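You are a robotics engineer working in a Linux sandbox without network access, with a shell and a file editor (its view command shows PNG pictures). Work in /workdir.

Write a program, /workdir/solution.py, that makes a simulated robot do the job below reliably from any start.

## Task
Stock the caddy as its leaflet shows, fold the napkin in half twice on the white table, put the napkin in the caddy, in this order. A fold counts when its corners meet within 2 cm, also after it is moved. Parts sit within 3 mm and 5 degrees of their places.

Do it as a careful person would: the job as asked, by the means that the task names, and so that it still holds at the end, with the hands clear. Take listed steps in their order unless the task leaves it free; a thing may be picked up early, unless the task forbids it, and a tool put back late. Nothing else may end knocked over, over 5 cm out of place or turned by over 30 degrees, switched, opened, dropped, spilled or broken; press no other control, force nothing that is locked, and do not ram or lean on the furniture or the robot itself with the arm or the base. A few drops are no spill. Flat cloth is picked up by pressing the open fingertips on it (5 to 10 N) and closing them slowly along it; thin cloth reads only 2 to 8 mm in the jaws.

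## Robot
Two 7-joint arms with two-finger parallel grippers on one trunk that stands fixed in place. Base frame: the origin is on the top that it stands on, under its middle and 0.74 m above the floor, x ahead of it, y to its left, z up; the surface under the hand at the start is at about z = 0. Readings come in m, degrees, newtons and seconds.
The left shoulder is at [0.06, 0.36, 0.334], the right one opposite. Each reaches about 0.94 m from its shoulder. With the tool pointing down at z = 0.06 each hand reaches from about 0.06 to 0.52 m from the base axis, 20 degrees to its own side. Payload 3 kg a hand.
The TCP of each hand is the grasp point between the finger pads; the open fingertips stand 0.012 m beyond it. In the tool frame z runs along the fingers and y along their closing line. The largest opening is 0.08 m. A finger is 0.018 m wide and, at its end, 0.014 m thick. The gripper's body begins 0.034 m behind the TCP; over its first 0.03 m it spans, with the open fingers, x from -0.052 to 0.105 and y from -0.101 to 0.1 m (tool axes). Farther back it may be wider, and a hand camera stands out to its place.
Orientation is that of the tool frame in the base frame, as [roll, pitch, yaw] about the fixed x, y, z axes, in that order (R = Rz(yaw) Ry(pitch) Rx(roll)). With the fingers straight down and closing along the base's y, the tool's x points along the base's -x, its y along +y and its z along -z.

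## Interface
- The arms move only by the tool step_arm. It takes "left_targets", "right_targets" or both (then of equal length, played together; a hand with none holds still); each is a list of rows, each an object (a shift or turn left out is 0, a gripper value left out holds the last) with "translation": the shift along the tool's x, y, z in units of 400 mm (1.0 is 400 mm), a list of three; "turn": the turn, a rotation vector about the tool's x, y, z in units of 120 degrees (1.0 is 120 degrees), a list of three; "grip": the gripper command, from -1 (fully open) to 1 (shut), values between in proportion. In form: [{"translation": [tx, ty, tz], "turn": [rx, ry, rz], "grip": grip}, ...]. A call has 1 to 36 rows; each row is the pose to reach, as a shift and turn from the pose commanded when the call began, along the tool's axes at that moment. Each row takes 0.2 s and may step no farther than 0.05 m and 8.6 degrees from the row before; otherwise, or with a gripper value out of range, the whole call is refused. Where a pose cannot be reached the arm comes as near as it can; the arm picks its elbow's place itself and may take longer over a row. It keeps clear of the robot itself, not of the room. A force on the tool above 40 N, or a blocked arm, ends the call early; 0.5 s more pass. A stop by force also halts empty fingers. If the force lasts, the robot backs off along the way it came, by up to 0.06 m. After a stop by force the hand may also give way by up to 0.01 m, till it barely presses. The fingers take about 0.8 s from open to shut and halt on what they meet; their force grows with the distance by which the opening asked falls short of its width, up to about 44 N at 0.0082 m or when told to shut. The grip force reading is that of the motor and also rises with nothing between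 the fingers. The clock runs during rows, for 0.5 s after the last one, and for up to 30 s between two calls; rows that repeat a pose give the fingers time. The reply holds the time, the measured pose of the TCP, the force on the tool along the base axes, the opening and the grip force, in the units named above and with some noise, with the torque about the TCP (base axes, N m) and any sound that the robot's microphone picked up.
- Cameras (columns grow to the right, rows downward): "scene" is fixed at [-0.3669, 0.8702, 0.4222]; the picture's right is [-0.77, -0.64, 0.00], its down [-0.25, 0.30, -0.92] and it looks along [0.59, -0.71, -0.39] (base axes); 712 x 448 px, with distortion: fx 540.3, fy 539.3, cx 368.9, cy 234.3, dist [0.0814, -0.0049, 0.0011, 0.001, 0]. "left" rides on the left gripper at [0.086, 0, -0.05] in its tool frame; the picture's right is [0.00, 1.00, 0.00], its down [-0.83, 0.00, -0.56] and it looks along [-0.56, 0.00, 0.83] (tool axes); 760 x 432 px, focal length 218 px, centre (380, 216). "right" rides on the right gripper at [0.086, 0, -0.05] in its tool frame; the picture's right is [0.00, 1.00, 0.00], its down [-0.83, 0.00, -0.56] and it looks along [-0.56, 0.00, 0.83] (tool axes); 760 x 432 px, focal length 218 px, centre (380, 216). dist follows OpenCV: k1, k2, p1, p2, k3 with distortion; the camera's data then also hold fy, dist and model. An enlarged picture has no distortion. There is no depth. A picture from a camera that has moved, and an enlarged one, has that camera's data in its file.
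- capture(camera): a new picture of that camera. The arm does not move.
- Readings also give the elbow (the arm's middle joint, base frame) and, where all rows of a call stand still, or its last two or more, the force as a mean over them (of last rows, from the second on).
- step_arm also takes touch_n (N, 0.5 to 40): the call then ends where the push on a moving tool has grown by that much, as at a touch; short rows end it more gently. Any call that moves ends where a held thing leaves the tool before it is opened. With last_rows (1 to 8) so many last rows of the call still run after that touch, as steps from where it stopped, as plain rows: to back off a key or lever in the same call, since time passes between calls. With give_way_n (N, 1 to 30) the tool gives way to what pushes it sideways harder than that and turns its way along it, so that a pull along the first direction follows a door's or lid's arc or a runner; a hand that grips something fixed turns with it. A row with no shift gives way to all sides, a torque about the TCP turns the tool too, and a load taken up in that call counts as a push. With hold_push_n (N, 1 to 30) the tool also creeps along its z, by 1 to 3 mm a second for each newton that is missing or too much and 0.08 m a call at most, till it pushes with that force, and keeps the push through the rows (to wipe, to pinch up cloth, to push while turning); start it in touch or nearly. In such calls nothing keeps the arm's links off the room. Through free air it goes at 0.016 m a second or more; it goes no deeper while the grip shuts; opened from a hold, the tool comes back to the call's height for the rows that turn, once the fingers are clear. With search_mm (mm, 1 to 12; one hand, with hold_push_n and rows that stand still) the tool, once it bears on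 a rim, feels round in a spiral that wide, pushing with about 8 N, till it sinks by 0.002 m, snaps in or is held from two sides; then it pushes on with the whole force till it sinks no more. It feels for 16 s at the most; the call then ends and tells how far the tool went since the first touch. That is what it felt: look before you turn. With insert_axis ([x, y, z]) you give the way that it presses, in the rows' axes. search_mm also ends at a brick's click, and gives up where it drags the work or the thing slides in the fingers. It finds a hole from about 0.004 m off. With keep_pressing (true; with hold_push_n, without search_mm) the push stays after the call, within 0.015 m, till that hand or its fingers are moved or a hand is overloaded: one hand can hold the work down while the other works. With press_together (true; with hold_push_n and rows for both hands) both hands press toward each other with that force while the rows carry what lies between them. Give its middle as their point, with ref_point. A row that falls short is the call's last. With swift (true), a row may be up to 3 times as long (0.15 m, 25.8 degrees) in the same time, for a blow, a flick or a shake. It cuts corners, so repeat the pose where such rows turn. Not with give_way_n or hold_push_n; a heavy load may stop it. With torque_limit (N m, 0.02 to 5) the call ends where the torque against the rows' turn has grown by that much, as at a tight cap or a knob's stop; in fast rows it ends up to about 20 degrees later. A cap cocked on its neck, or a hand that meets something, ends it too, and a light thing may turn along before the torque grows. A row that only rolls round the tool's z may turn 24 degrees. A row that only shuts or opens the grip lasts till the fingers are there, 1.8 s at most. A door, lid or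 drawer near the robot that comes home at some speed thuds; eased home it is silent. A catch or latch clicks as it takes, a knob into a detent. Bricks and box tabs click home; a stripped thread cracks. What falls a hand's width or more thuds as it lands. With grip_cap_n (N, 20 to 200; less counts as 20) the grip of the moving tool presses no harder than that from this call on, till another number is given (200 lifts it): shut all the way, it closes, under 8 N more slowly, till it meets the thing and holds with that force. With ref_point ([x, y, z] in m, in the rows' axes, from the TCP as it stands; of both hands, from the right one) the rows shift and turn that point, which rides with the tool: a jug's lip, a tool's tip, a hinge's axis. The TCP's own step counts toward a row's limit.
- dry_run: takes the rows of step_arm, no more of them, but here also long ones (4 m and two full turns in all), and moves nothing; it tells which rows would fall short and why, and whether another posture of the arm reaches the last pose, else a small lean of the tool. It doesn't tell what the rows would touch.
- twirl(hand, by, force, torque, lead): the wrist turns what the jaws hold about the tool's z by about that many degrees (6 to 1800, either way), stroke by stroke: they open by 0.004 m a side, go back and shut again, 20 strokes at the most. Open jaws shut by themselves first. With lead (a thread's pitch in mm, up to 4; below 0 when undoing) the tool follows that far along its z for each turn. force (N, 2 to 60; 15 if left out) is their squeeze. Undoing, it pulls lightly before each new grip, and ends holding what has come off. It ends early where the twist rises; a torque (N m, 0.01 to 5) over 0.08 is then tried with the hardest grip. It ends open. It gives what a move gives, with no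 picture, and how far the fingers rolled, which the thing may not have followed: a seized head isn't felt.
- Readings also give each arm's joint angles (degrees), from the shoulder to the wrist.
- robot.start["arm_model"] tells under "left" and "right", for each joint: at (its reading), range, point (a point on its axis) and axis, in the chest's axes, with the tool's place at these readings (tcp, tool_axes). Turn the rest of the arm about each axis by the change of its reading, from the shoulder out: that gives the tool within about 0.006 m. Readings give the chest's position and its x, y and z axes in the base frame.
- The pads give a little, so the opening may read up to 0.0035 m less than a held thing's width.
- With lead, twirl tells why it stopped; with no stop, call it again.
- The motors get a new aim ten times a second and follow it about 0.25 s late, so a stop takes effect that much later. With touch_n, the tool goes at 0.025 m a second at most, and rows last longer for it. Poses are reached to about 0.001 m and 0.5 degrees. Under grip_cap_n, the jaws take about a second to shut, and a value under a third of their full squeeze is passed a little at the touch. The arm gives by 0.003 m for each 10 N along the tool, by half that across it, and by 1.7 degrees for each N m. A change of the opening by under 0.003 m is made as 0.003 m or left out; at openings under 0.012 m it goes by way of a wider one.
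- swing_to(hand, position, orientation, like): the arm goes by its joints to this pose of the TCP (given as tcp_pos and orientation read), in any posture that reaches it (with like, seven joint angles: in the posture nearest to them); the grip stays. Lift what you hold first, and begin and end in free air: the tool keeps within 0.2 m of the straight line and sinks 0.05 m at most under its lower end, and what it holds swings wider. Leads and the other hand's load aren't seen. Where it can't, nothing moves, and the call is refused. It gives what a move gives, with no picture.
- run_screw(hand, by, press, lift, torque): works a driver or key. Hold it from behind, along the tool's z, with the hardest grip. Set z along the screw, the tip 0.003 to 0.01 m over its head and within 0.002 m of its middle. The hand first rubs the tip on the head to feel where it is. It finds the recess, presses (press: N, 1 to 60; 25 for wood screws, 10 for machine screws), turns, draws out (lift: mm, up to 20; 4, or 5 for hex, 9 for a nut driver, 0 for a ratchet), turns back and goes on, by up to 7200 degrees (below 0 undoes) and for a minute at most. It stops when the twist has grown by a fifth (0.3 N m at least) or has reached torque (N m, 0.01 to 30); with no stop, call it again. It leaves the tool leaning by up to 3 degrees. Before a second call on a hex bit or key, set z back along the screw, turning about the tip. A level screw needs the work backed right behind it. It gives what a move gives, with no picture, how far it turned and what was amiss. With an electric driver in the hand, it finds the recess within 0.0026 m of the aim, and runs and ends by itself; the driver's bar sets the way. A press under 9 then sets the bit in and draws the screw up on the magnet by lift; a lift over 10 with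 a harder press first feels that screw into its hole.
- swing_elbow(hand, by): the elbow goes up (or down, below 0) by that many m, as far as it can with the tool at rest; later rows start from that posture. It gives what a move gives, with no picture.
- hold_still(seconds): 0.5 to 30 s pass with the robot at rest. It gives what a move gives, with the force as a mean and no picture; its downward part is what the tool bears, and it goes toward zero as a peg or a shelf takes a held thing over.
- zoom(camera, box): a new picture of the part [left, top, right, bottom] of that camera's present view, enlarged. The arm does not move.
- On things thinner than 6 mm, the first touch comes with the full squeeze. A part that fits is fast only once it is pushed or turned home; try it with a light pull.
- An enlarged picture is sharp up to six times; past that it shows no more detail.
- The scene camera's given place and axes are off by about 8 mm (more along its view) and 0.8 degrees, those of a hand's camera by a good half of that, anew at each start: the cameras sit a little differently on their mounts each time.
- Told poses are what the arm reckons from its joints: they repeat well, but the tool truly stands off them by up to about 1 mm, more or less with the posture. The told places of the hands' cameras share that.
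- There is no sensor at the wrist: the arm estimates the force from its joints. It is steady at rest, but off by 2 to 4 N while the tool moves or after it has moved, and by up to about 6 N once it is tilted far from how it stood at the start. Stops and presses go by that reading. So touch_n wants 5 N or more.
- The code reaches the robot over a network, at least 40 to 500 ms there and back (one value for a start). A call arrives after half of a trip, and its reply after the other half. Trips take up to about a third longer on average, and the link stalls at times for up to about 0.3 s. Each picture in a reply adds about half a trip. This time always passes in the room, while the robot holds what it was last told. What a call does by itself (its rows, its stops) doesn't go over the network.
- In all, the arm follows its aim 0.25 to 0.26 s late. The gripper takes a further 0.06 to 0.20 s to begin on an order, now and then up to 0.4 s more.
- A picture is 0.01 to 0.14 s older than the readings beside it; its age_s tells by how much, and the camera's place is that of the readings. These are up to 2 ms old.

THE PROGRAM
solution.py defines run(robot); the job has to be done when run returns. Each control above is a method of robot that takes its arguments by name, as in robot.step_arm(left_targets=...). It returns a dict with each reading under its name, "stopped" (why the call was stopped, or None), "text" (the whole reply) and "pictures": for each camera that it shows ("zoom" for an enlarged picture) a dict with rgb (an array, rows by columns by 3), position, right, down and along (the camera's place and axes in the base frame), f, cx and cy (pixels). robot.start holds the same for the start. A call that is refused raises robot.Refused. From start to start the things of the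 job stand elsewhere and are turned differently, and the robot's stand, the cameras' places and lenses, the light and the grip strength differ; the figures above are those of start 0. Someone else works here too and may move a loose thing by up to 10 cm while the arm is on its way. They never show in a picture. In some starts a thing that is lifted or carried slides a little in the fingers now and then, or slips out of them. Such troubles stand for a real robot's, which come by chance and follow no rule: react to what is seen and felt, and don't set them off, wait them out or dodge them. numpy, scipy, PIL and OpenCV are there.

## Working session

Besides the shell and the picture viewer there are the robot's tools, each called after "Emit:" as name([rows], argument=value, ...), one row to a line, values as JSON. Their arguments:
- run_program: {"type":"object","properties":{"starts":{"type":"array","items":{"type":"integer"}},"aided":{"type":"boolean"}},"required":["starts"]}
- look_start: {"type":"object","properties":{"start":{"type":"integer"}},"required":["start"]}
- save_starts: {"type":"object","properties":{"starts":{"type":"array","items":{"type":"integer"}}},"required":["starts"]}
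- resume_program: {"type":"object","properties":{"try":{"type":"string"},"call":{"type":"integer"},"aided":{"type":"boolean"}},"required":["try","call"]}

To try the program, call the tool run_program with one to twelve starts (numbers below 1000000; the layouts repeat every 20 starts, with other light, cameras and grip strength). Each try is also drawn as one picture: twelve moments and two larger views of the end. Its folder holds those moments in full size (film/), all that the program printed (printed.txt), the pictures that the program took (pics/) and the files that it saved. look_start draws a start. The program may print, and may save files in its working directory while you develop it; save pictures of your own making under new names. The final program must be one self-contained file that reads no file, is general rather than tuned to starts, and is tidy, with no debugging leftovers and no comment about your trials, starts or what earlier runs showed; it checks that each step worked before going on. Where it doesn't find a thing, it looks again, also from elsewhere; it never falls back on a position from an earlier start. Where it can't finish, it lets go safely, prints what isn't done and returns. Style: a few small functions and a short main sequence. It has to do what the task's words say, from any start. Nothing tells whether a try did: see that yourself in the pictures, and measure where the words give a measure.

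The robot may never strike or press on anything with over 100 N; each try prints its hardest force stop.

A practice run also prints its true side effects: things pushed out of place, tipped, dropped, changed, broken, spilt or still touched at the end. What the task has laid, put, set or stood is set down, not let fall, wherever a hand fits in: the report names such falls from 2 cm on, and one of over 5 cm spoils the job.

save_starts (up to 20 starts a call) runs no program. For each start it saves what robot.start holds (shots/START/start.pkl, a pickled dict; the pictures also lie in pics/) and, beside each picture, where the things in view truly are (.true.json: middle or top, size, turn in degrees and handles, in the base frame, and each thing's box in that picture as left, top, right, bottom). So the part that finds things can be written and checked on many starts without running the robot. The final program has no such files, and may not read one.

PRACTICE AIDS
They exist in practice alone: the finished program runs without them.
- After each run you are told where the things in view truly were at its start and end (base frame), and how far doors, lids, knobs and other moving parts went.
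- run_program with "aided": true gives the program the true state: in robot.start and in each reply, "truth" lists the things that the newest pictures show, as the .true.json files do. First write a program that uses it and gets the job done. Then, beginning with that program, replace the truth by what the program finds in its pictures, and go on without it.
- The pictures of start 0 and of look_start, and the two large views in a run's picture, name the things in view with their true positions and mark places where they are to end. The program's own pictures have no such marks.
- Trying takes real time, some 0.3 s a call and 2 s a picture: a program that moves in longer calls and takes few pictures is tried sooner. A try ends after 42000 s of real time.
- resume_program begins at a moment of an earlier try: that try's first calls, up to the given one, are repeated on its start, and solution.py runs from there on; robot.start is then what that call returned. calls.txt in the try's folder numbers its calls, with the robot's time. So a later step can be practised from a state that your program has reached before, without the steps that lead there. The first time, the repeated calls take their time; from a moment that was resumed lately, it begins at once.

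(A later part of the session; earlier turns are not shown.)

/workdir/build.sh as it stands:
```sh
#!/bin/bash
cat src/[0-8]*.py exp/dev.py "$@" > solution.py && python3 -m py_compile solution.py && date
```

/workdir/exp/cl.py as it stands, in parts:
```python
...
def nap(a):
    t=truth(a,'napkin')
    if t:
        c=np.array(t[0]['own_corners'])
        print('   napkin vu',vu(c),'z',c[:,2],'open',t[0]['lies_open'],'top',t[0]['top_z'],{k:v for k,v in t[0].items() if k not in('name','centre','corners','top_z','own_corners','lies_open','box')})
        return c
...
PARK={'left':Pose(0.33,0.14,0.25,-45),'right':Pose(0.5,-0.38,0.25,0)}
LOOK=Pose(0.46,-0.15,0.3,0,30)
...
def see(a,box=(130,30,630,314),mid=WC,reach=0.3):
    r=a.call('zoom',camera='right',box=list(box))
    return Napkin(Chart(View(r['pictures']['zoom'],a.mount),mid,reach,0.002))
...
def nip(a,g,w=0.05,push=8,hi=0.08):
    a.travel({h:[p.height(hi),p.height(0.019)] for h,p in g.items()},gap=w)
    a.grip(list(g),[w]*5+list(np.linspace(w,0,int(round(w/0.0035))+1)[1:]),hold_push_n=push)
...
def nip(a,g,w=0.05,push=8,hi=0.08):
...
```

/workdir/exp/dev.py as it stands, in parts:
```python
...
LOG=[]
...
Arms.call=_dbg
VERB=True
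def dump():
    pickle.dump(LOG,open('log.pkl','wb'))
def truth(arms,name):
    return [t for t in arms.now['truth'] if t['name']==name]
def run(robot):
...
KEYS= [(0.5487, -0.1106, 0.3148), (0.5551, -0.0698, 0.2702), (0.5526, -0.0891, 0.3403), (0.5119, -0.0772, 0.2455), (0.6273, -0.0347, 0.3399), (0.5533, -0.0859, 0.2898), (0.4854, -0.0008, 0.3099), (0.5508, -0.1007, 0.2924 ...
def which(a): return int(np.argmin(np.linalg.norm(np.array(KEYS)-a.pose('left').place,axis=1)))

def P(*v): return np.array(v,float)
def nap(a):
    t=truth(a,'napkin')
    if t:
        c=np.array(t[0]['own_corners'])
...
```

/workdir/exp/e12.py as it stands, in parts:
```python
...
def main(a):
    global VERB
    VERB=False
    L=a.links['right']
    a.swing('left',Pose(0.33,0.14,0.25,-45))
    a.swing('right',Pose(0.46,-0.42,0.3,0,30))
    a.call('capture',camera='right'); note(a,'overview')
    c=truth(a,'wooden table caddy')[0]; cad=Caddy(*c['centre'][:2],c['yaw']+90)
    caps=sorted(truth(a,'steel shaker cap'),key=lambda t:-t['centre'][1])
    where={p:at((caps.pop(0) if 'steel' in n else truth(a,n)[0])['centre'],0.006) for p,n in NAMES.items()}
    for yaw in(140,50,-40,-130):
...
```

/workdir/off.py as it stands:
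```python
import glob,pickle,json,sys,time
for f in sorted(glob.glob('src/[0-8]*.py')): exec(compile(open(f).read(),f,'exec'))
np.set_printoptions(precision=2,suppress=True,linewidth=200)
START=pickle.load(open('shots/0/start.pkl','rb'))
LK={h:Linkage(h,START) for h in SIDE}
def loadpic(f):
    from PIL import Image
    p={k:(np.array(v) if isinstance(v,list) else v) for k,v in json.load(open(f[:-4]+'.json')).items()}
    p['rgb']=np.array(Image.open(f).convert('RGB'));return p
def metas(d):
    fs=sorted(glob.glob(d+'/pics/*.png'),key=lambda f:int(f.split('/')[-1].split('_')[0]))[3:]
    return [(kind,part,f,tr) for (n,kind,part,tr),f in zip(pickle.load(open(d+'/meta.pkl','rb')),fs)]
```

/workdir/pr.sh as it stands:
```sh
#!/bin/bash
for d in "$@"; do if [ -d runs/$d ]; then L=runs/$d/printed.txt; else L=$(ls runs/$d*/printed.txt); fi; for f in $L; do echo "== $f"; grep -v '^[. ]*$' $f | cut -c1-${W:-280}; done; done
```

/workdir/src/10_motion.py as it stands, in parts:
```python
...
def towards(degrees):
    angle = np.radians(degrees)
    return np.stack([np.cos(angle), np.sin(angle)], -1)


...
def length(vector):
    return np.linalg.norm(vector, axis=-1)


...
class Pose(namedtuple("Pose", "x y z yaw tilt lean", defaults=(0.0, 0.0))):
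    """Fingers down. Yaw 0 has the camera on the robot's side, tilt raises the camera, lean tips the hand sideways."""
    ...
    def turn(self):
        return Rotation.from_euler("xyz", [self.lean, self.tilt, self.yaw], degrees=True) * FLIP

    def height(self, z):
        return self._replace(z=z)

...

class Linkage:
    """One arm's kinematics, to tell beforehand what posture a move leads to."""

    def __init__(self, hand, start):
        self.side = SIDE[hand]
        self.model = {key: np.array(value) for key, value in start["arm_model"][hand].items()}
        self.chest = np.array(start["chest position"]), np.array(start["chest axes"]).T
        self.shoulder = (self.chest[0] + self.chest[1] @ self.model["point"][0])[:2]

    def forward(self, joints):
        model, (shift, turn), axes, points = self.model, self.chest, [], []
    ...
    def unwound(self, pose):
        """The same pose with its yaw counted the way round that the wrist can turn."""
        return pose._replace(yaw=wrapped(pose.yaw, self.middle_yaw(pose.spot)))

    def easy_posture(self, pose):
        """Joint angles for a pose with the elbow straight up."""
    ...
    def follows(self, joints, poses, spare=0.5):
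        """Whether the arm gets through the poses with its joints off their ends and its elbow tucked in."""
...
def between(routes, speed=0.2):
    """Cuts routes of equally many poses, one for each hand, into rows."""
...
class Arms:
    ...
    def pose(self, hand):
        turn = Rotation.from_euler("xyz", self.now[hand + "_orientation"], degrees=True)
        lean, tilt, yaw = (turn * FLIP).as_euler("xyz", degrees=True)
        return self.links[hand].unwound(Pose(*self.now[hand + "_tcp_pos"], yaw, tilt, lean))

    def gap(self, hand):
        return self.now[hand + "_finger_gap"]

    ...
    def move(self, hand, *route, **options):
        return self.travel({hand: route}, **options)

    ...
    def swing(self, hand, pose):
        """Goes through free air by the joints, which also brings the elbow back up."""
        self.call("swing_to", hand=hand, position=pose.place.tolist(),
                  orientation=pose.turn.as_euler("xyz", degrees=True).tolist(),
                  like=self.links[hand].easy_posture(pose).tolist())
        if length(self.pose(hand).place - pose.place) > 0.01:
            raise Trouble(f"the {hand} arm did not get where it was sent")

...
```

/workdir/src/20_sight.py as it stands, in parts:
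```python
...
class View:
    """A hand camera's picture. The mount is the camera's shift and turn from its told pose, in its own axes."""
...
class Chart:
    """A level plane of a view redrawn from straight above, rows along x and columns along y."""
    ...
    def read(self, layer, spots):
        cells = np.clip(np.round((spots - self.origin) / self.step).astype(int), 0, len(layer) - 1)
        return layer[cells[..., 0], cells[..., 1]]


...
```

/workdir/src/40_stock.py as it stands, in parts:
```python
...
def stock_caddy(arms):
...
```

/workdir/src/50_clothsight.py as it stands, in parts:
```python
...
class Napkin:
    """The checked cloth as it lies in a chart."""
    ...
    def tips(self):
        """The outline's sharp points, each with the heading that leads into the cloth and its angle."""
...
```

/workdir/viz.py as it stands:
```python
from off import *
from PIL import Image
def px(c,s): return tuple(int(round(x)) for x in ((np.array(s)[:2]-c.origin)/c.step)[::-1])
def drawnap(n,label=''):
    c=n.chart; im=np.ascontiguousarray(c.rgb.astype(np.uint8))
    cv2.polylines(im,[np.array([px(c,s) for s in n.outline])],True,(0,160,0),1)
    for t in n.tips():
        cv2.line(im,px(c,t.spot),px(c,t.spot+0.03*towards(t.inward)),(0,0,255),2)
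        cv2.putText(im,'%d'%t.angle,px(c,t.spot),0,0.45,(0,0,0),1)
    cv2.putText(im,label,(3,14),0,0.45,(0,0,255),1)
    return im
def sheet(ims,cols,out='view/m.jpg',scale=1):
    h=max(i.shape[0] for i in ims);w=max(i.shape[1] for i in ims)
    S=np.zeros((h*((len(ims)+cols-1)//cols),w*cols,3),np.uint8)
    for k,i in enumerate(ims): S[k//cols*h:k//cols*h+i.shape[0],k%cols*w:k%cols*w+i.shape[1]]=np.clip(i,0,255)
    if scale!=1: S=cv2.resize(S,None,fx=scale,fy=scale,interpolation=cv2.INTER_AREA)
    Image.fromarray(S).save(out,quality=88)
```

View /workdir/view/m.jpg

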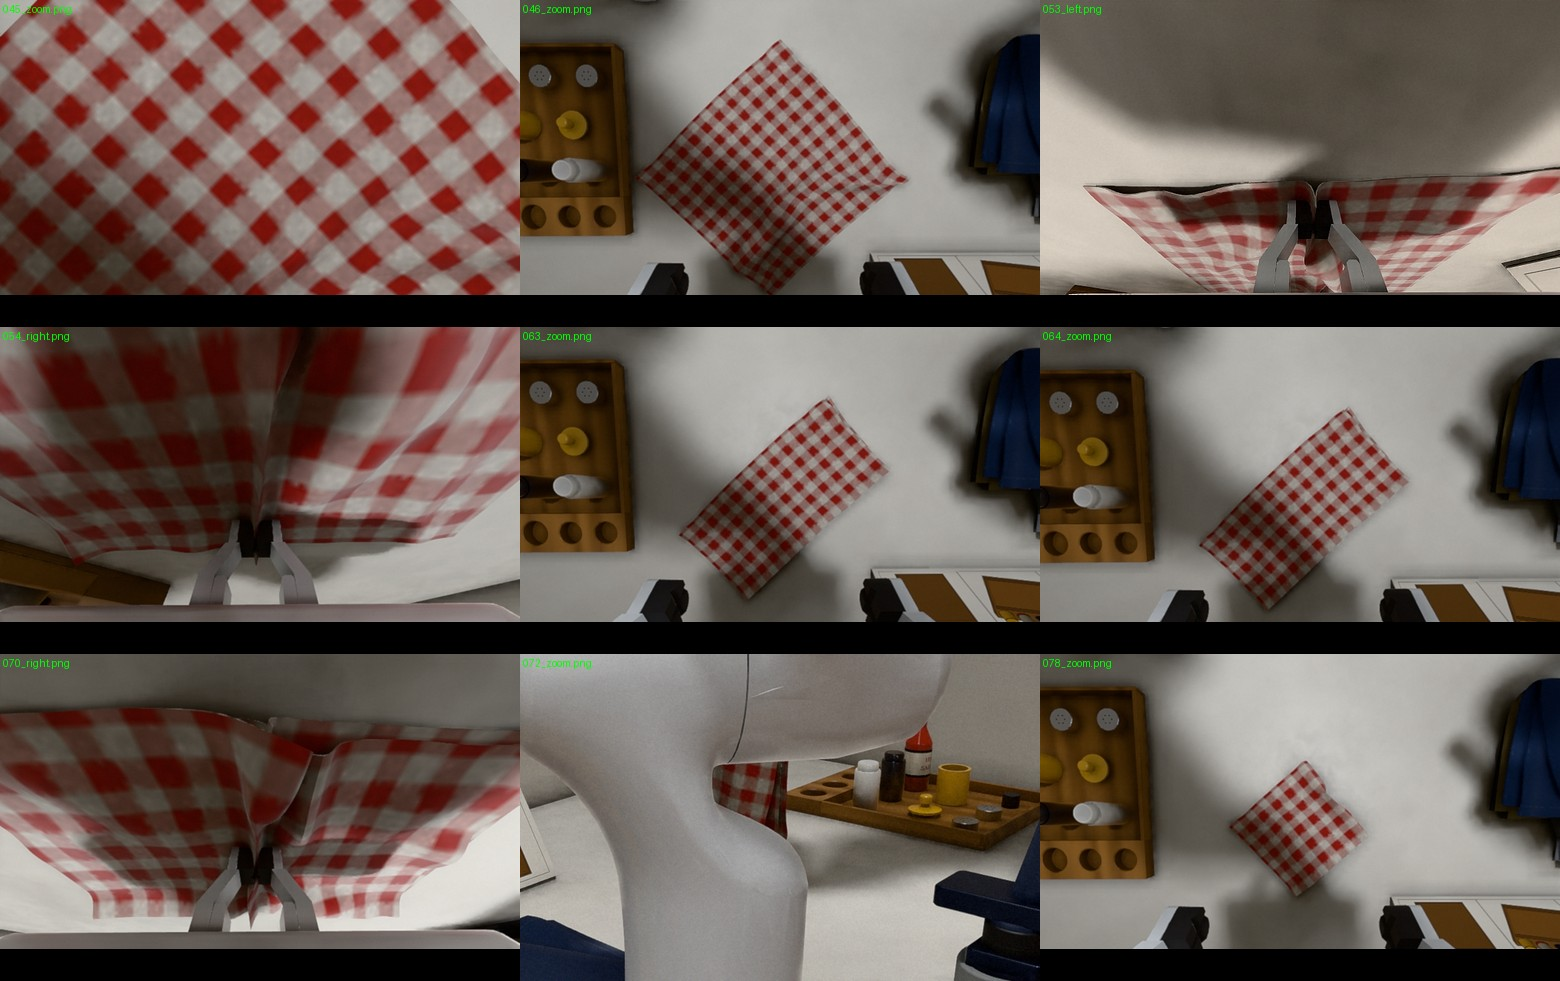

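```bash
cd /workdir && for s in 28 31; do cut -c1-50 runs/015_start$s/pics/000_left.json; echo; cut -c1-50 shots/$((s-20))/pics/000_left.json; echo; done
python3 - <<'E'
s=open('src/10_motion.py').read()
s=s.replace('''

class Linkage:''','''
    def leaning(self, bearing, angle):
        """The same place and yaw, with the wrist tipped by that angle towards the bearing."""
        tilt, lean = angle * towards(self.yaw - bearing)
        return self._replace(tilt=tilt, lean=lean)


class Linkage:''')
open('src/10_motion.py','w').write(s)
from off import *
for yaw in (0,60,-130): print(Pose(0,0,0,yaw).leaning(90,25).turn.apply([0,0,-1]))
L=LK['left']
far,near=np.array([.51,-.22]),np.array([.235,.065]);d=(near-far)/length(near-far)
for yaw in range(-226,60,45):
    p0=L.unwound(Pose(.47,-.15,.02,-150))
    r=[p0,p0.height(.15),Pose(*(far+.04*d),.48,yaw).leaning(130,25),Pose(*far,.43,yaw).leaning(130,25),Pose(*(near-.05*d),.07,yaw),Pose(*near,.05,yaw)]
    r=[L.unwound(x) for x in r]
    print(yaw,L.follows(L.easy_posture(p0),between([r])[0]),[round(x.yaw) for x in r])
E
```

```text
{"position": [0.4665, -0.052, 0.3596], "right": [-

{"position": [0.4636, -0.1094, 0.3086], "right": [

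{"position": [0.4609, -0.0177, 0.3631], "right": [

{"position": [0.4708, -0.0927, 0.3366], "right": [

[-0.    0.42  0.91]
[-0.01  0.42  0.91]
[-0.01  0.42  0.91]
-226 True [-150, -150, -226, -226, -226, -226]
-181 True [-150, -150, -181, -181, -181, -181]
-136 True [-150, -150, -136, -136, -136, -136]
-91 True [-150, -150, -91, -91, -91, -91]
-46 True [-150, -150, -46, -46, -46, -46]
-1 True [-150, -150, -1, -1, -1, -1]
44 True [-150, -150, 44, 44, 44, 44]
```

```bash
cd /workdir && python3 - <<'E'
s=open('exp/dev.py').read()
s=s.replace("def which(a): return int(np.argmin(np.linalg.norm(np.array(KEYS)-a.pose('left').place,axis=1)))","""def which(a):
    d=np.linalg.norm(np.array(KEYS)-a.pose('left').place,axis=1)
    return int(d.argmin()) if d.min()<0.002 else None
META=[]
def note(a,kind,part=None):
    META.append((len(LOG),kind,part,a.now.get('truth'))); pickle.dump(META,open('meta.pkl','wb'))""").replace("VERB=True","VERB=False").replace("arms.now['truth']","arms.now.get('truth',[])")
open('exp/dev.py','w').write(s)
E
cat > exp/e13.py <<'E'
def main(a):
    s=which(a)
    a.swing('left',PARK['left'])
    if s is None:
        a.swing('right',Pose(0.46,-0.42,0.3,0,30))
        stock_caddy(a); return
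    a.swing('right',LOOK)
    n=see(a); note(a,'heap'); c=nap(a)
    t=min(n.tips(),key=lambda t:length(t.spot-c[2,:2])); print(n.tips())
    B=s>=5
    g=Pose(*(c[2,:2]+(0.045 if B else 0.04)*towards(t.inward)),0,t.inward+90*B)
    a.swing('right',Pose(0.5,-0.45,0.27,0))
    print('nip',nip(a,{'left':g},0.045,hi=0.12),a.gap('left'),t.inward)
    far,near=P(.51,-.22),P(.235,.065);d=(near-far)/length(near-far)
    Y=[-226,-181,-136,-91,-46,-1,44]
    for k in range(5):
        yaw=Y[(s+k*(1 if B else 2))%7]
        a.move('left',a.pose('left').height(0.12),Pose(*(far+0.04*d),0.48,yaw).leaning(130,25))
        a.move('left',Pose(*far,0.43,yaw).leaning(130,25),Pose(*(near-0.05*d),0.07,yaw),Pose(*near,0.05,yaw),speed=0.15)
        a.swing('right',Pose(0.52,-0.2,0.25,0,30))
        n=see(a,(180,40,620,290)); note(a,'cone',yaw); print('yaw',yaw,a.gap('left'),end=''); c=nap(a)
        a.swing('right',Pose(0.5,-0.45,0.27,0))
E
./build.sh exp/cl.py exp/e13.py
```

```text
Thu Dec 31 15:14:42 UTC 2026
```

Emit:
run_program(starts=[0,1,2,3,5,6,40,41], aided=true)

```text
start 0: the program ran to its end; ended at 58 s after 22 calls; force stops 0; side effects: tc napkin is still touched; picture: runs/016_start0/film.png
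truly, at the start (base frame, m): white salt shaker middle [0.402, -0.447, 0.04], turned 90.0 degrees; black pepper shaker middle [0.402, -0.52, 0.04], turned 90.0 degrees; hot sauce bottle middle [0.402, -0.593, 0.064], turned -90.0 degrees; honey pot middle [0.328, -0.56, 0.031], turned 90.0 degrees; honey pot lid middle [0.328, -0.48, 0.021], turned 90.0 degrees; steel shaker cap middle [0.254, -0.447, 0.014], turned 90.0 degrees; steel shaker cap middle [0.254, -0.52, 0.014], turned 90.0 degrees; black sauce cap middle [0.254, -0.593, 0.015], turned 90.0 degrees; napkin middle [0.411, -0.239, 0.024], its own corners [[0.364, -0.354, 0.004], [0.411, -0.261, 0.001], [0.502, -0.132, 0.001], [0.342, -0.228, 0.006]], 22% lying open; white table top [0.365, -0.085, 0.0], turned -90.0 degrees; caddy top [0.328, -0.52, 0.006], turned -90.0 degrees; wooden table caddy middle [0.357, -0.52, 0.011], turned -90.0 degrees; leaflet middle [0.659, 0.196, 0.133], turned -97.0 degrees
truly, at the end (base frame, m): white salt shaker middle [0.402, -0.447, 0.04], turned 90.0 degrees; black pepper shaker middle [0.402, -0.52, 0.04], turned 90.0 degrees; hot sauce bottle middle [0.402, -0.593, 0.064], turned -90.0 degrees; honey pot middle [0.328, -0.56, 0.031], turned 90.0 degrees; honey pot lid middle [0.328, -0.48, 0.021], turned 90.0 degrees; steel shaker cap middle [0.254, -0.447, 0.014], turned 90.0 degrees; steel shaker cap middle [0.254, -0.52, 0.014], turned 90.0 degrees; black sauce cap middle [0.254, -0.593, 0.015], turned 90.0 degrees; napkin middle [0.508, -0.189, 0.272], its own corners [[0.49, -0.194, 0.056], [0.545, -0.222, 0.209], [0.466, -0.199, 0.491], [0.559, -0.212, 0.2]], 8% lying open; white table top [0.365, -0.085, 0.0], turned -90.0 degrees; caddy top [0.328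, -0.52, 0.006], turned -90.0 degrees; wooden table caddy middle [0.357, -0.52, 0.011], turned -90.0 degrees

start 1: the program ran to its end; ended at 83 s after 31 calls; force stops 0; side effects: tc napkin is still touched; picture: runs/016_start1/film.png
truly, at the start (base frame, m): white salt shaker middle [0.402, -0.447, 0.04], turned 90.0 degrees; black pepper shaker middle [0.402, -0.52, 0.04], turned 90.0 degrees; hot sauce bottle middle [0.402, -0.593, 0.064], turned -90.0 degrees; honey pot middle [0.328, -0.56, 0.031], turned 90.0 degrees; honey pot lid middle [0.328, -0.48, 0.021], turned 90.0 degrees; steel shaker cap middle [0.254, -0.447, 0.014], turned 90.0 degrees; steel shaker cap middle [0.254, -0.52, 0.014], turned 90.0 degrees; black sauce cap middle [0.254, -0.593, 0.015], turned 90.0 degrees; napkin middle [0.411, -0.239, 0.024], its own corners [[0.364, -0.354, 0.004], [0.411, -0.261, 0.001], [0.502, -0.132, 0.001], [0.342, -0.228, 0.006]], 22% lying open; white table top [0.365, -0.085, 0.0], turned -90.0 degrees; caddy top [0.328, -0.52, 0.006], turned -90.0 degrees; wooden table caddy middle [0.357, -0.52, 0.011], turned -90.0 degrees; leaflet middle [0.632, 0.268, 0.133], turned -95.0 degrees
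truly, at the end (base frame, m): white salt shaker middle [0.402, -0.447, 0.04], turned 90.0 degrees; black pepper shaker middle [0.402, -0.52, 0.04], turned 90.0 degrees; hot sauce bottle middle [0.402, -0.593, 0.064], turned -90.0 degrees; honey pot middle [0.328, -0.56, 0.031], turned 90.0 degrees; honey pot lid middle [0.328, -0.48, 0.021], turned 90.0 degrees; steel shaker cap middle [0.254, -0.447, 0.014], turned 90.0 degrees; steel shaker cap middle [0.254, -0.52, 0.014], turned 90.0 degrees; black sauce cap middle [0.254, -0.593, 0.015], turned 90.0 degrees; napkin middle [0.344, -0.079, 0.011], its own corners [[0.488, -0.171, 0.001], [0.378, -0.12, 0.003], [0.263, 0.072, 0.045], [0.368, -0.105, 0.001]], 34% lying open; white table top [0.365, -0.085, 0.0], turned -90.0 degrees; caddy top [0.328, -0.52, 0.006], turned -90.0 degrees; folded beige shorts middle [0.346, 0.325, 0.024], turned -89.0 degrees; wooden table caddy middle [0.357, -0.52, 0.011], turned -90.0 degrees; folded grey shorts middle [0.338, 0.322, 0.008], turned -91.0 degrees; blue shorts middle [0.334, 0.352, 0.04], its own corners (two of the hem, then the upper outer ends) [[0.391, 0.168, 0.034], [0.407, 0.186, 0.042], [0.487, 0.3, 0.033], [0.487, 0.289, 0.042]], the middle of its top edge [0.495, 0.48, 0.048], 33% lying open; leaflet middle [0.632, 0.268, 0.133], turned -95.0 degrees

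start 2: the program ran to its end; ended at 99 s after 31 calls; force stops 0; side effects: tc napkin is still touched; picture: runs/016_start2/film.png
truly, at the start (base frame, m): white salt shaker middle [0.402, -0.447, 0.04], turned 90.0 degrees; black pepper shaker middle [0.402, -0.52, 0.04], turned 90.0 degrees; hot sauce bottle middle [0.402, -0.593, 0.064], turned -90.0 degrees; honey pot middle [0.328, -0.56, 0.031], turned 90.0 degrees; honey pot lid middle [0.328, -0.48, 0.021], turned 90.0 degrees; steel shaker cap middle [0.254, -0.447, 0.014], turned 90.0 degrees; steel shaker cap middle [0.254, -0.52, 0.014], turned 90.0 degrees; black sauce cap middle [0.254, -0.593, 0.015], turned 90.0 degrees; napkin middle [0.411, -0.239, 0.024], its own corners [[0.364, -0.354, 0.004], [0.411, -0.261, 0.001], [0.502, -0.132, 0.001], [0.342, -0.228, 0.006]], 22% lying open; white table top [0.365, -0.085, 0.0], turned -90.0 degrees; caddy top [0.328, -0.52, 0.006], turned -90.0 degrees; wooden table caddy middle [0.357, -0.52, 0.011], turned -90.0 degrees; leaflet middle [0.632, 0.228, 0.133], turned -94.0 degrees
truly, at the end (base frame, m): white salt shaker middle [0.402, -0.447, 0.04], turned 90.0 degrees; black pepper shaker middle [0.402, -0.52, 0.04], turned 90.0 degrees; hot sauce bottle middle [0.402, -0.593, 0.064], turned -90.0 degrees; honey pot middle [0.328, -0.56, 0.031], turned 90.0 degrees; honey pot lid middle [0.328, -0.48, 0.021], turned 90.0 degrees; steel shaker cap middle [0.254, -0.447, 0.014], turned 90.0 degrees; steel shaker cap middle [0.254, -0.52, 0.014], turned 90.0 degrees; black sauce cap middle [0.254, -0.593, 0.015], turned 90.0 degrees; napkin middle [0.348, -0.091, 0.012], its own corners [[0.439, -0.276, 0.001],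 [0.431, -0.131, 0.008], [0.239, 0.111, 0.042], [0.44, -0.105, 0.001]], 33% lying open; white table top [0.365, -0.085, 0.0], turned -90.0 degrees; caddy top [0.328, -0.52, 0.006], turned -90.0 degrees; folded beige shorts middle [0.346, 0.325, 0.024], turned -89.0 degrees; wooden table caddy middle [0.357, -0.52, 0.011], turned -90.0 degrees; folded grey shorts middle [0.338, 0.322, 0.008], turned -91.0 degrees; blue shorts middle [0.334, 0.352, 0.04], its own corners (two of the hem, then the upper outer ends) [[0.391, 0.168, 0.034], [0.407, 0.186, 0.042], [0.487, 0.3, 0.033], [0.487, 0.289, 0.042]], the middle of its top edge [0.495, 0.48, 0.048], 33% lying open; leaflet middle [0.632, 0.228, 0.133], turned -94.0 degrees

start 3: the program ran to its end; ended at 98 s after 31 calls; force stops 0; side effects: tc napkin is still touched; picture: runs/016_start3/film.png
truly, at the start (base frame, m): white salt shaker middle [0.402, -0.447, 0.04], turned 90.0 degrees; black pepper shaker middle [0.402, -0.52, 0.04], turned 90.0 degrees; hot sauce bottle middle [0.402, -0.593, 0.064], turned -90.0 degrees; honey pot middle [0.328, -0.56, 0.031], turned 90.0 degrees; honey pot lid middle [0.328, -0.48, 0.021], turned 90.0 degrees; steel shaker cap middle [0.254, -0.447, 0.014], turned 90.0 degrees; steel shaker cap middle [0.254, -0.52, 0.014], turned 90.0 degrees; black sauce cap middle [0.254, -0.593, 0.015], turned 90.0 degrees; napkin middle [0.411, -0.239, 0.024], its own corners [[0.363, -0.354, 0.004], [0.411, -0.261, 0.001], [0.502, -0.132, 0.001], [0.342, -0.228, 0.006]], 22% lying open; white table top [0.365, -0.085, 0.0], turned -90.0 degrees; caddy top [0.328, -0.52, 0.006], turned -90.0 degrees; wooden table caddy middle [0.357, -0.52, 0.011],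 turned -90.0 degrees; leaflet middle [0.643, 0.222, 0.133], turned -90.0 degrees
truly, at the end (base frame, m): white salt shaker middle [0.402, -0.447, 0.04], turned 90.0 degrees; black pepper shaker middle [0.402, -0.52, 0.04], turned 90.0 degrees; hot sauce bottle middle [0.402, -0.593, 0.064], turned -90.0 degrees; honey pot middle [0.328, -0.56, 0.031], turned 90.0 degrees; honey pot lid middle [0.328, -0.48, 0.021], turned 90.0 degrees; steel shaker cap middle [0.254, -0.447, 0.014], turned 90.0 degrees; steel shaker cap middle [0.254, -0.52, 0.014], turned 90.0 degrees; black sauce cap middle [0.254, -0.593, 0.015], turned 90.0 degrees; napkin middle [0.358, -0.095, 0.014], its own corners [[0.491, -0.278, 0.001], [0.466, -0.053, 0.001], [0.204, 0.098, 0.038], [0.42, -0.063, 0.001]], 32% lying open; white table top [0.365, -0.085, 0.0], turned -90.0 degrees; caddy top [0.328, -0.52, 0.006], turned -90.0 degrees; folded beige shorts middle [0.346, 0.325, 0.024], turned -89.0 degrees; wooden table caddy middle [0.357, -0.52, 0.011], turned -90.0 degrees; folded grey shorts middle [0.338, 0.322, 0.008], turned -91.0 degrees; blue shorts middle [0.334, 0.352, 0.04], its own corners (two of the hem, then the upper outer ends) [[0.391, 0.168, 0.034], [0.407, 0.186, 0.042], [0.487, 0.3, 0.033], [0.487, 0.289, 0.042]], the middle of its top edge [0.495, 0.479, 0.048], 33% lying open; leaflet middle [0.643, 0.222, 0.133], turned -90.0 degrees

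start 5: the program ran to its end; ended at 89 s after 32 calls; force stops 0; side effects: none; picture: runs/016_start5/film.png
truly, at the start (base frame, m): white salt shaker middle [0.402, -0.447, 0.04], turned 90.0 degrees; black pepper shaker middle [0.402, -0.52, 0.04], turned 90.0 degrees; hot sauce bottle middle [0.402, -0.593, 0.064], turned -90.0 degrees; honey pot middle [0.328, -0.56, 0.031], turned 90.0 degrees; honey pot lid middle [0.328, -0.48, 0.021], turned 90.0 degrees; steel shaker cap middle [0.254, -0.447, 0.014], turned 90.0 degrees; steel shaker cap middle [0.254, -0.52, 0.014], turned 90.0 degrees; black sauce cap middle [0.254, -0.593, 0.015], turned 90.0 degrees; napkin middle [0.411, -0.239, 0.024], its own corners [[0.364, -0.354, 0.004], [0.411, -0.261, 0.001], [0.502, -0.132, 0.001], [0.342, -0.228, 0.006]], 22% lying open; white table top [0.365, -0.085, 0.0], turned -90.0 degrees; caddy top [0.328, -0.52, 0.006], turned -90.0 degrees; wooden table caddy middle [0.357, -0.52, 0.011], turned -90.0 degrees; leaflet middle [0.651, 0.173, 0.133], turned -89.0 degrees
truly, at the end (base frame, m): white salt shaker middle [0.402, -0.447, 0.04], turned 90.0 degrees; black pepper shaker middle [0.402, -0.52, 0.04], turned 90.0 degrees; hot sauce bottle middle [0.402, -0.593, 0.064], turned -90.0 degrees; honey pot middle [0.328, -0.56, 0.031], turned 90.0 degrees; honey pot lid middle [0.328, -0.48, 0.021], turned 90.0 degrees; steel shaker cap middle [0.254, -0.447, 0.014], turned 90.0 degrees; steel shaker cap middle [0.254, -0.52, 0.014], turned 90.0 degrees; black sauce cap middle [0.254, -0.593, 0.015], turned 90.0 degrees; napkin middle [0.423, -0.233, 0.019], its own corners [[0.363, -0.347, 0.005], [0.411, -0.261, 0.001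], [0.51, -0.124, 0.001], [0.354, -0.241, 0.003]], 23% lying open; white table top [0.365, -0.085, 0.0], turned -90.0 degrees; caddy top [0.328, -0.52, 0.006], turned -90.0 degrees; folded beige shorts middle [0.346, 0.325, 0.024], turned -89.0 degrees; wooden table caddy middle [0.357, -0.52, 0.011], turned -90.0 degrees; folded grey shorts middle [0.338, 0.322, 0.008], turned -91.0 degrees; blue shorts middle [0.334, 0.352, 0.04], its own corners (two of the hem, then the upper outer ends) [[0.391, 0.168, 0.034], [0.407, 0.186, 0.042], [0.487, 0.3, 0.033], [0.487, 0.289, 0.042]], the middle of its top edge [0.495, 0.48, 0.048], 33% lying open; leaflet middle [0.651, 0.173, 0.133], turned -89.0 degrees

start 6: the program ran to its end; ended at 85 s after 32 calls; force stops 0; side effects: none; picture: runs/016_start6/film.png
truly, at the start (base frame, m): white salt shaker middle [0.402, -0.447, 0.04], turned 90.0 degrees; black pepper shaker middle [0.402, -0.52, 0.04], turned 90.0 degrees; hot sauce bottle middle [0.402, -0.593, 0.064], turned -90.0 degrees; honey pot middle [0.328, -0.56, 0.031], turned 90.0 degrees; honey pot lid middle [0.328, -0.48, 0.021], turned 90.0 degrees; steel shaker cap middle [0.254, -0.447, 0.014], turned 90.0 degrees; steel shaker cap middle [0.254, -0.52, 0.014], turned 90.0 degrees; black sauce cap middle [0.254, -0.593, 0.015], turned 90.0 degrees; napkin middle [0.411, -0.239, 0.024], its own corners [[0.364, -0.354, 0.004], [0.411, -0.261, 0.001], [0.502, -0.132, 0.001], [0.342, -0.228, 0.006]], 22% lying open; white table top [0.365, -0.085, 0.0], turned -90.0 degrees; caddy top [0.328, -0.52, 0.006], turned -90.0 degrees; wooden table caddy middle [0.357, -0.52, 0.011], turned -90.0 degrees; leaflet middle [0.67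, 0.295, 0.133], turned -87.0 degrees
truly, at the end (base frame, m): white salt shaker middle [0.402, -0.447, 0.04], turned 90.0 degrees; black pepper shaker middle [0.402, -0.52, 0.04], turned 90.0 degrees; hot sauce bottle middle [0.402, -0.593, 0.064], turned -90.0 degrees; honey pot middle [0.328, -0.56, 0.031], turned 90.0 degrees; honey pot lid middle [0.328, -0.48, 0.021], turned 90.0 degrees; steel shaker cap middle [0.254, -0.447, 0.014], turned 90.0 degrees; steel shaker cap middle [0.254, -0.52, 0.014], turned 90.0 degrees; black sauce cap middle [0.254, -0.593, 0.015], turned 90.0 degrees; napkin middle [0.422, -0.232, 0.019], its own corners [[0.361, -0.344, 0.004], [0.411, -0.261, 0.001], [0.512, -0.125, 0.001], [0.355, -0.24, 0.001]], 23% lying open; white table top [0.365, -0.085, 0.0], turned -90.0 degrees; caddy top [0.328, -0.52, 0.006], turned -90.0 degrees; folded beige shorts middle [0.346, 0.325, 0.024], turned -89.0 degrees; wooden table caddy middle [0.357, -0.52, 0.011], turned -90.0 degrees; folded grey shorts middle [0.338, 0.322, 0.008], turned -91.0 degrees; blue shorts middle [0.334, 0.352, 0.04], its own corners (two of the hem, then the upper outer ends) [[0.391, 0.168, 0.034], [0.407, 0.186, 0.042], [0.487, 0.3, 0.033], [0.487, 0.289, 0.042]], the middle of its top edge [0.495, 0.48, 0.048], 33% lying open

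start 40: the program ran to its end; ended at 275 s after 168 calls; force stops 0; side effects: none; picture: runs/016_start40/film.png
truly, at the start (base frame, m): white salt shaker middle [0.402, -0.447, 0.04], turned 90.0 degrees; black pepper shaker middle [0.402, -0.52, 0.04], turned 90.0 degrees; hot sauce bottle middle [0.402, -0.593, 0.064], turned -90.0 degrees; honey pot middle [0.328, -0.56, 0.031], turned 90.0 degrees; honey pot lid middle [0.328, -0.48, 0.021], turned 90.0 degrees; steel shaker cap middle [0.254, -0.447, 0.014], turned 90.0 degrees; steel shaker cap middle [0.254, -0.52, 0.014], turned 90.0 degrees; black sauce cap middle [0.254, -0.593, 0.015], turned 90.0 degrees; napkin middle [0.411, -0.239, 0.024], its own corners [[0.363, -0.354, 0.004], [0.411, -0.261, 0.001], [0.502, -0.132, 0.001], [0.342, -0.228, 0.006]], 22% lying open; white table top [0.365, -0.085, 0.0], turned -90.0 degrees; caddy top [0.328, -0.52, 0.006], turned -90.0 degrees; wooden table caddy middle [0.357, -0.52, 0.011], turned -90.0 degrees; leaflet middle [0.659, 0.196, 0.133], turned -97.0 degrees
truly, at the end (base frame, m): white salt shaker middle [0.478, -0.432, 0.04], turned 91.0 degrees; black pepper shaker middle [0.478, -0.49, 0.04], turned 91.0 degrees; hot sauce bottle middle [0.478, -0.549, 0.064], turned -91.0 degrees; honey pot middle [0.478, -0.607, 0.031], turned 90.0 degrees; honey pot lid middle [0.479, -0.607, 0.065], turned 83.0 degrees; steel shaker cap middle [0.478, -0.432, 0.072], turned 92.0 degrees; steel shaker cap middle [0.478, -0.49, 0.072], turned 90.0 degrees; black sauce cap middle [0.478, -0.549, 0.115], turned 90.0 degrees; napkin middle [0.411, -0.239, 0.024], its own corners [[0.363, -0.354, 0.004], [0.411, -0.261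, 0.001], [0.502, -0.132, 0.001], [0.342, -0.228, 0.006]], 22% lying open; white table top [0.365, -0.085, 0.0], turned -90.0 degrees; caddy top [0.328, -0.52, 0.006], turned -90.0 degrees; wooden table caddy middle [0.357, -0.52, 0.011], turned -90.0 degrees; blue shorts middle [0.334, 0.352, 0.04], its own corners (two of the hem, then the upper outer ends) [[0.391, 0.168, 0.034], [0.407, 0.186, 0.042], [0.487, 0.3, 0.033], [0.487, 0.289, 0.042]], the middle of its top edge [0.495, 0.479, 0.048], 33% lying open; folded beige shorts middle [0.346, 0.325, 0.024], turned -89.0 degrees; folded grey shorts middle [0.338, 0.322, 0.008], turned -91.0 degrees; leaflet middle [0.659, 0.196, 0.133], turned -97.0 degrees

start 41: the program ran to its end; ended at 245 s after 137 calls; force stops 0; side effects: none; picture: runs/016_start41/film.png
truly, at the start (base frame, m): white salt shaker middle [0.402, -0.447, 0.04], turned 90.0 degrees; black pepper shaker middle [0.402, -0.52, 0.04], turned 90.0 degrees; hot sauce bottle middle [0.402, -0.593, 0.064], turned -90.0 degrees; honey pot middle [0.328, -0.56, 0.031], turned 90.0 degrees; honey pot lid middle [0.328, -0.48, 0.021], turned 90.0 degrees; steel shaker cap middle [0.254, -0.447, 0.014], turned 90.0 degrees; steel shaker cap middle [0.254, -0.52, 0.014], turned 90.0 degrees; black sauce cap middle [0.254, -0.593, 0.015], turned 90.0 degrees; napkin middle [0.411, -0.239, 0.024], its own corners [[0.364, -0.354, 0.004], [0.411, -0.261, 0.001], [0.502, -0.132, 0.001], [0.342, -0.228, 0.006]], 22% lying open; white table top [0.365, -0.085, 0.0], turned -90.0 degrees; caddy top [0.328, -0.52, 0.006], turned -90.0 degrees; wooden table caddy middle [0.357, -0.52, 0.011], turned -90.0 degrees; leaflet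 middle [0.632, 0.268, 0.133], turned -95.0 degrees
truly, at the end (base frame, m): white salt shaker middle [0.478, -0.432, 0.04], turned 90.0 degrees; black pepper shaker middle [0.478, -0.49, 0.04], turned 90.0 degrees; hot sauce bottle middle [0.479, -0.548, 0.064], turned -89.0 degrees; honey pot middle [0.478, -0.606, 0.031], turned 90.0 degrees; honey pot lid middle [0.479, -0.606, 0.065], turned 90.0 degrees; steel shaker cap middle [0.478, -0.432, 0.072], turned 90.0 degrees; steel shaker cap middle [0.478, -0.49, 0.072], turned 87.0 degrees; black sauce cap middle [0.479, -0.548, 0.115], turned 90.0 degrees; napkin middle [0.411, -0.239, 0.024], its own corners [[0.364, -0.354, 0.004], [0.411, -0.261, 0.001], [0.502, -0.132, 0.001], [0.342, -0.228, 0.006]], 22% lying open; white table top [0.365, -0.085, 0.0], turned -90.0 degrees; caddy top [0.329, -0.52, 0.006], turned -90.0 degrees; wooden table caddy middle [0.358, -0.52, 0.011], turned -90.0 degrees; blue shorts middle [0.334, 0.352, 0.04], its own corners (two of the hem, then the upper outer ends) [[0.391, 0.168, 0.034], [0.407, 0.186, 0.042], [0.487, 0.3, 0.033], [0.487, 0.289, 0.042]], the middle of its top edge [0.495, 0.48, 0.048], 33% lying open; folded beige shorts middle [0.346, 0.325, 0.024], turned -89.0 degrees; folded grey shorts middle [0.338, 0.322, 0.008], turned -91.0 degrees; leaflet middle [0.632, 0.268, 0.133], turned -95.0 degrees
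```

```bash
cd /workdir
for s in 40 41; do ./pr.sh 016_start$s | tr '\n' ' ' | sed -E 's/sighted/s/g; s/lowered/L/g; s/search//g; s/ +/ /g'; echo; done; ./pr.sh 016_start{0,1,5} | grep -E "nip|EXC"
python3 - <<'E'
from viz import *
ims=[]
for s in (0,1,2,3):
    for k,(kind,yaw,f,tr) in enumerate(metas(f'runs/016_start{s}')):
        if kind!='cone': continue
        n=Napkin(Chart(View(loadpic(f),np.zeros(6)),(0.42,-0.14),0.2,0.002))
        im=drawnap(n,f's{s} k{k} yaw{yaw}')
        c=[t for t in tr if t['name']=='napkin'][0]['own_corners']
        for p in c: cv2.circle(im,px(n.chart,p),4,(0,200,255),2)
        ims.append((yaw,im))
sheet([i for _,i in sorted(ims,key=lambda x:x[0])],6,scale=0.66)
E
```

```text
== runs/016_start40/printed.txt 0.34/0.13 0.36/0.11 0.23/0.03 0.60/0.11 0.47/0.10 0.54/0.47 0.47/0.21 0.58/0.14salt shaker 22.6 s [0.7 0.1] 0.46 s [1.6 0.1] 0.49 L [0 0] 0.4 s [1. 0.1] 0.50 pepper shaker 51.2 s [ 0.3 -0.6] 0.44 s [ 1.6 -0.9] 0.48 L [0 0] -0.1 s [-0.2 -0.2] 0.49 sauce bottle 73.6 s [-0.1 -0.4] 0.27 s [ 1.2 -0.8] 0.41 L [0 0] 0.1 s [-24. 5.] 0.30 TROUBLE something is not where it should stand 0.03/0.02 0.19/0.00 0.57/0.12 0.46/0.13 0.55/0.54 0.54/0.20 0.60/0.11sauce bottle 117.6 s [ 0.3 -0.6] 0.29 s [ 1.1 -1.4] 0.40 L [0 0] 0.0 s [ 0.2 -0.2] 0.28 honey pot 144.7 s [-0.3 -0.2] 0.52 s [ 1.1 -2.1] 0.50 L [0 0] 0.3 s [ 0.4 -0.3] 0.45 honey pot lid 169.3 s [0.5 0.7] 0.58 s [ 1.9 -2.3] 0.54 L [0 0] 0.5 s [0.2 1.4] 0.46 salt cap 191.4 s [1.1 1.2] 0.66 s [2.1 0.5] 0.31 L [0 0] 1.2 s [ 0.2 -0.4] 0.49 pepper cap 217.6 s [-0.5 0.7] 0.77 s [ 1. -0.9] 0.47 L [0 0] 2.1 s [0.4 0.9] 0.60 sauce cap 244.7 s [-0.8 -0.2] 0.68 s [ 1.9 -1.5] 0.37 L [0 0] 1.5 s [0. 0.3] 0.67 real 1012.5989015102386 15:32:23 
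== runs/016_start41/printed.txt 0.32/0.13 0.31/0.13 0.17/0.01 0.42/0.09 0.31/0.09 0.40/0.35 0.35/0.18 0.29/0.12salt shaker 23.9 s [0.4 0.3] 0.46 s [0.7 0.7] 0.47 L [0 0] -0.1 s [-0. 0.9] 0.42 pepper shaker 53.0 s [0.5 0.1] 0.45 s [1.2 0.5] 0.45 L [0 0] 0.9 s [0.6 0.4] 0.50 sauce bottle 83.4 s [-0. 0.1] 0.26 s [1.2 0.1] 0.36 L [0 0] -0.5 s [-0.4 0.7] 0.26 honey pot 105.3 s [ 0.2 -0.1] 0.59 s [ 1.3 -0.5] 0.48 L [0 0] -0.6 s [0.6 0.6] 0.55 honey pot lid 127.3 s [0.1 0.7] 0.64 s [ 1.9 -0.1] 0.55 L [0 0] 0.8 s [1. 0.7] 0.53 salt cap 152.9 s [ 1. -0.5] 0.71 s [1. 1.4] 0.45 L [0 0] 1.5 s [ 0.7 -0.6] 0.50 pepper cap 185.4 s [0.4 0.9] 0.71 s [2.2 1. ] 0.43 L [0 0] 1.2 s [-0.4 0.5] 0.54 sauce cap 212.8 s [-0.1 -0.3] 0.65 s [2. 0.5] 0.34 L [0 0] 2.1 s [0.6 0.3] 0.66 real 924.6493780612946 15:30:54 
nip True 0.0023 -150.00000000000003
EXC Trouble('the left arm cannot make a move safely') [('run', 667), ('main', 788), ('move', 190), ('travel', 178)]
nip True 0.0021 -154.70671434504874
nip False 0.0 -154.70671434504874
```

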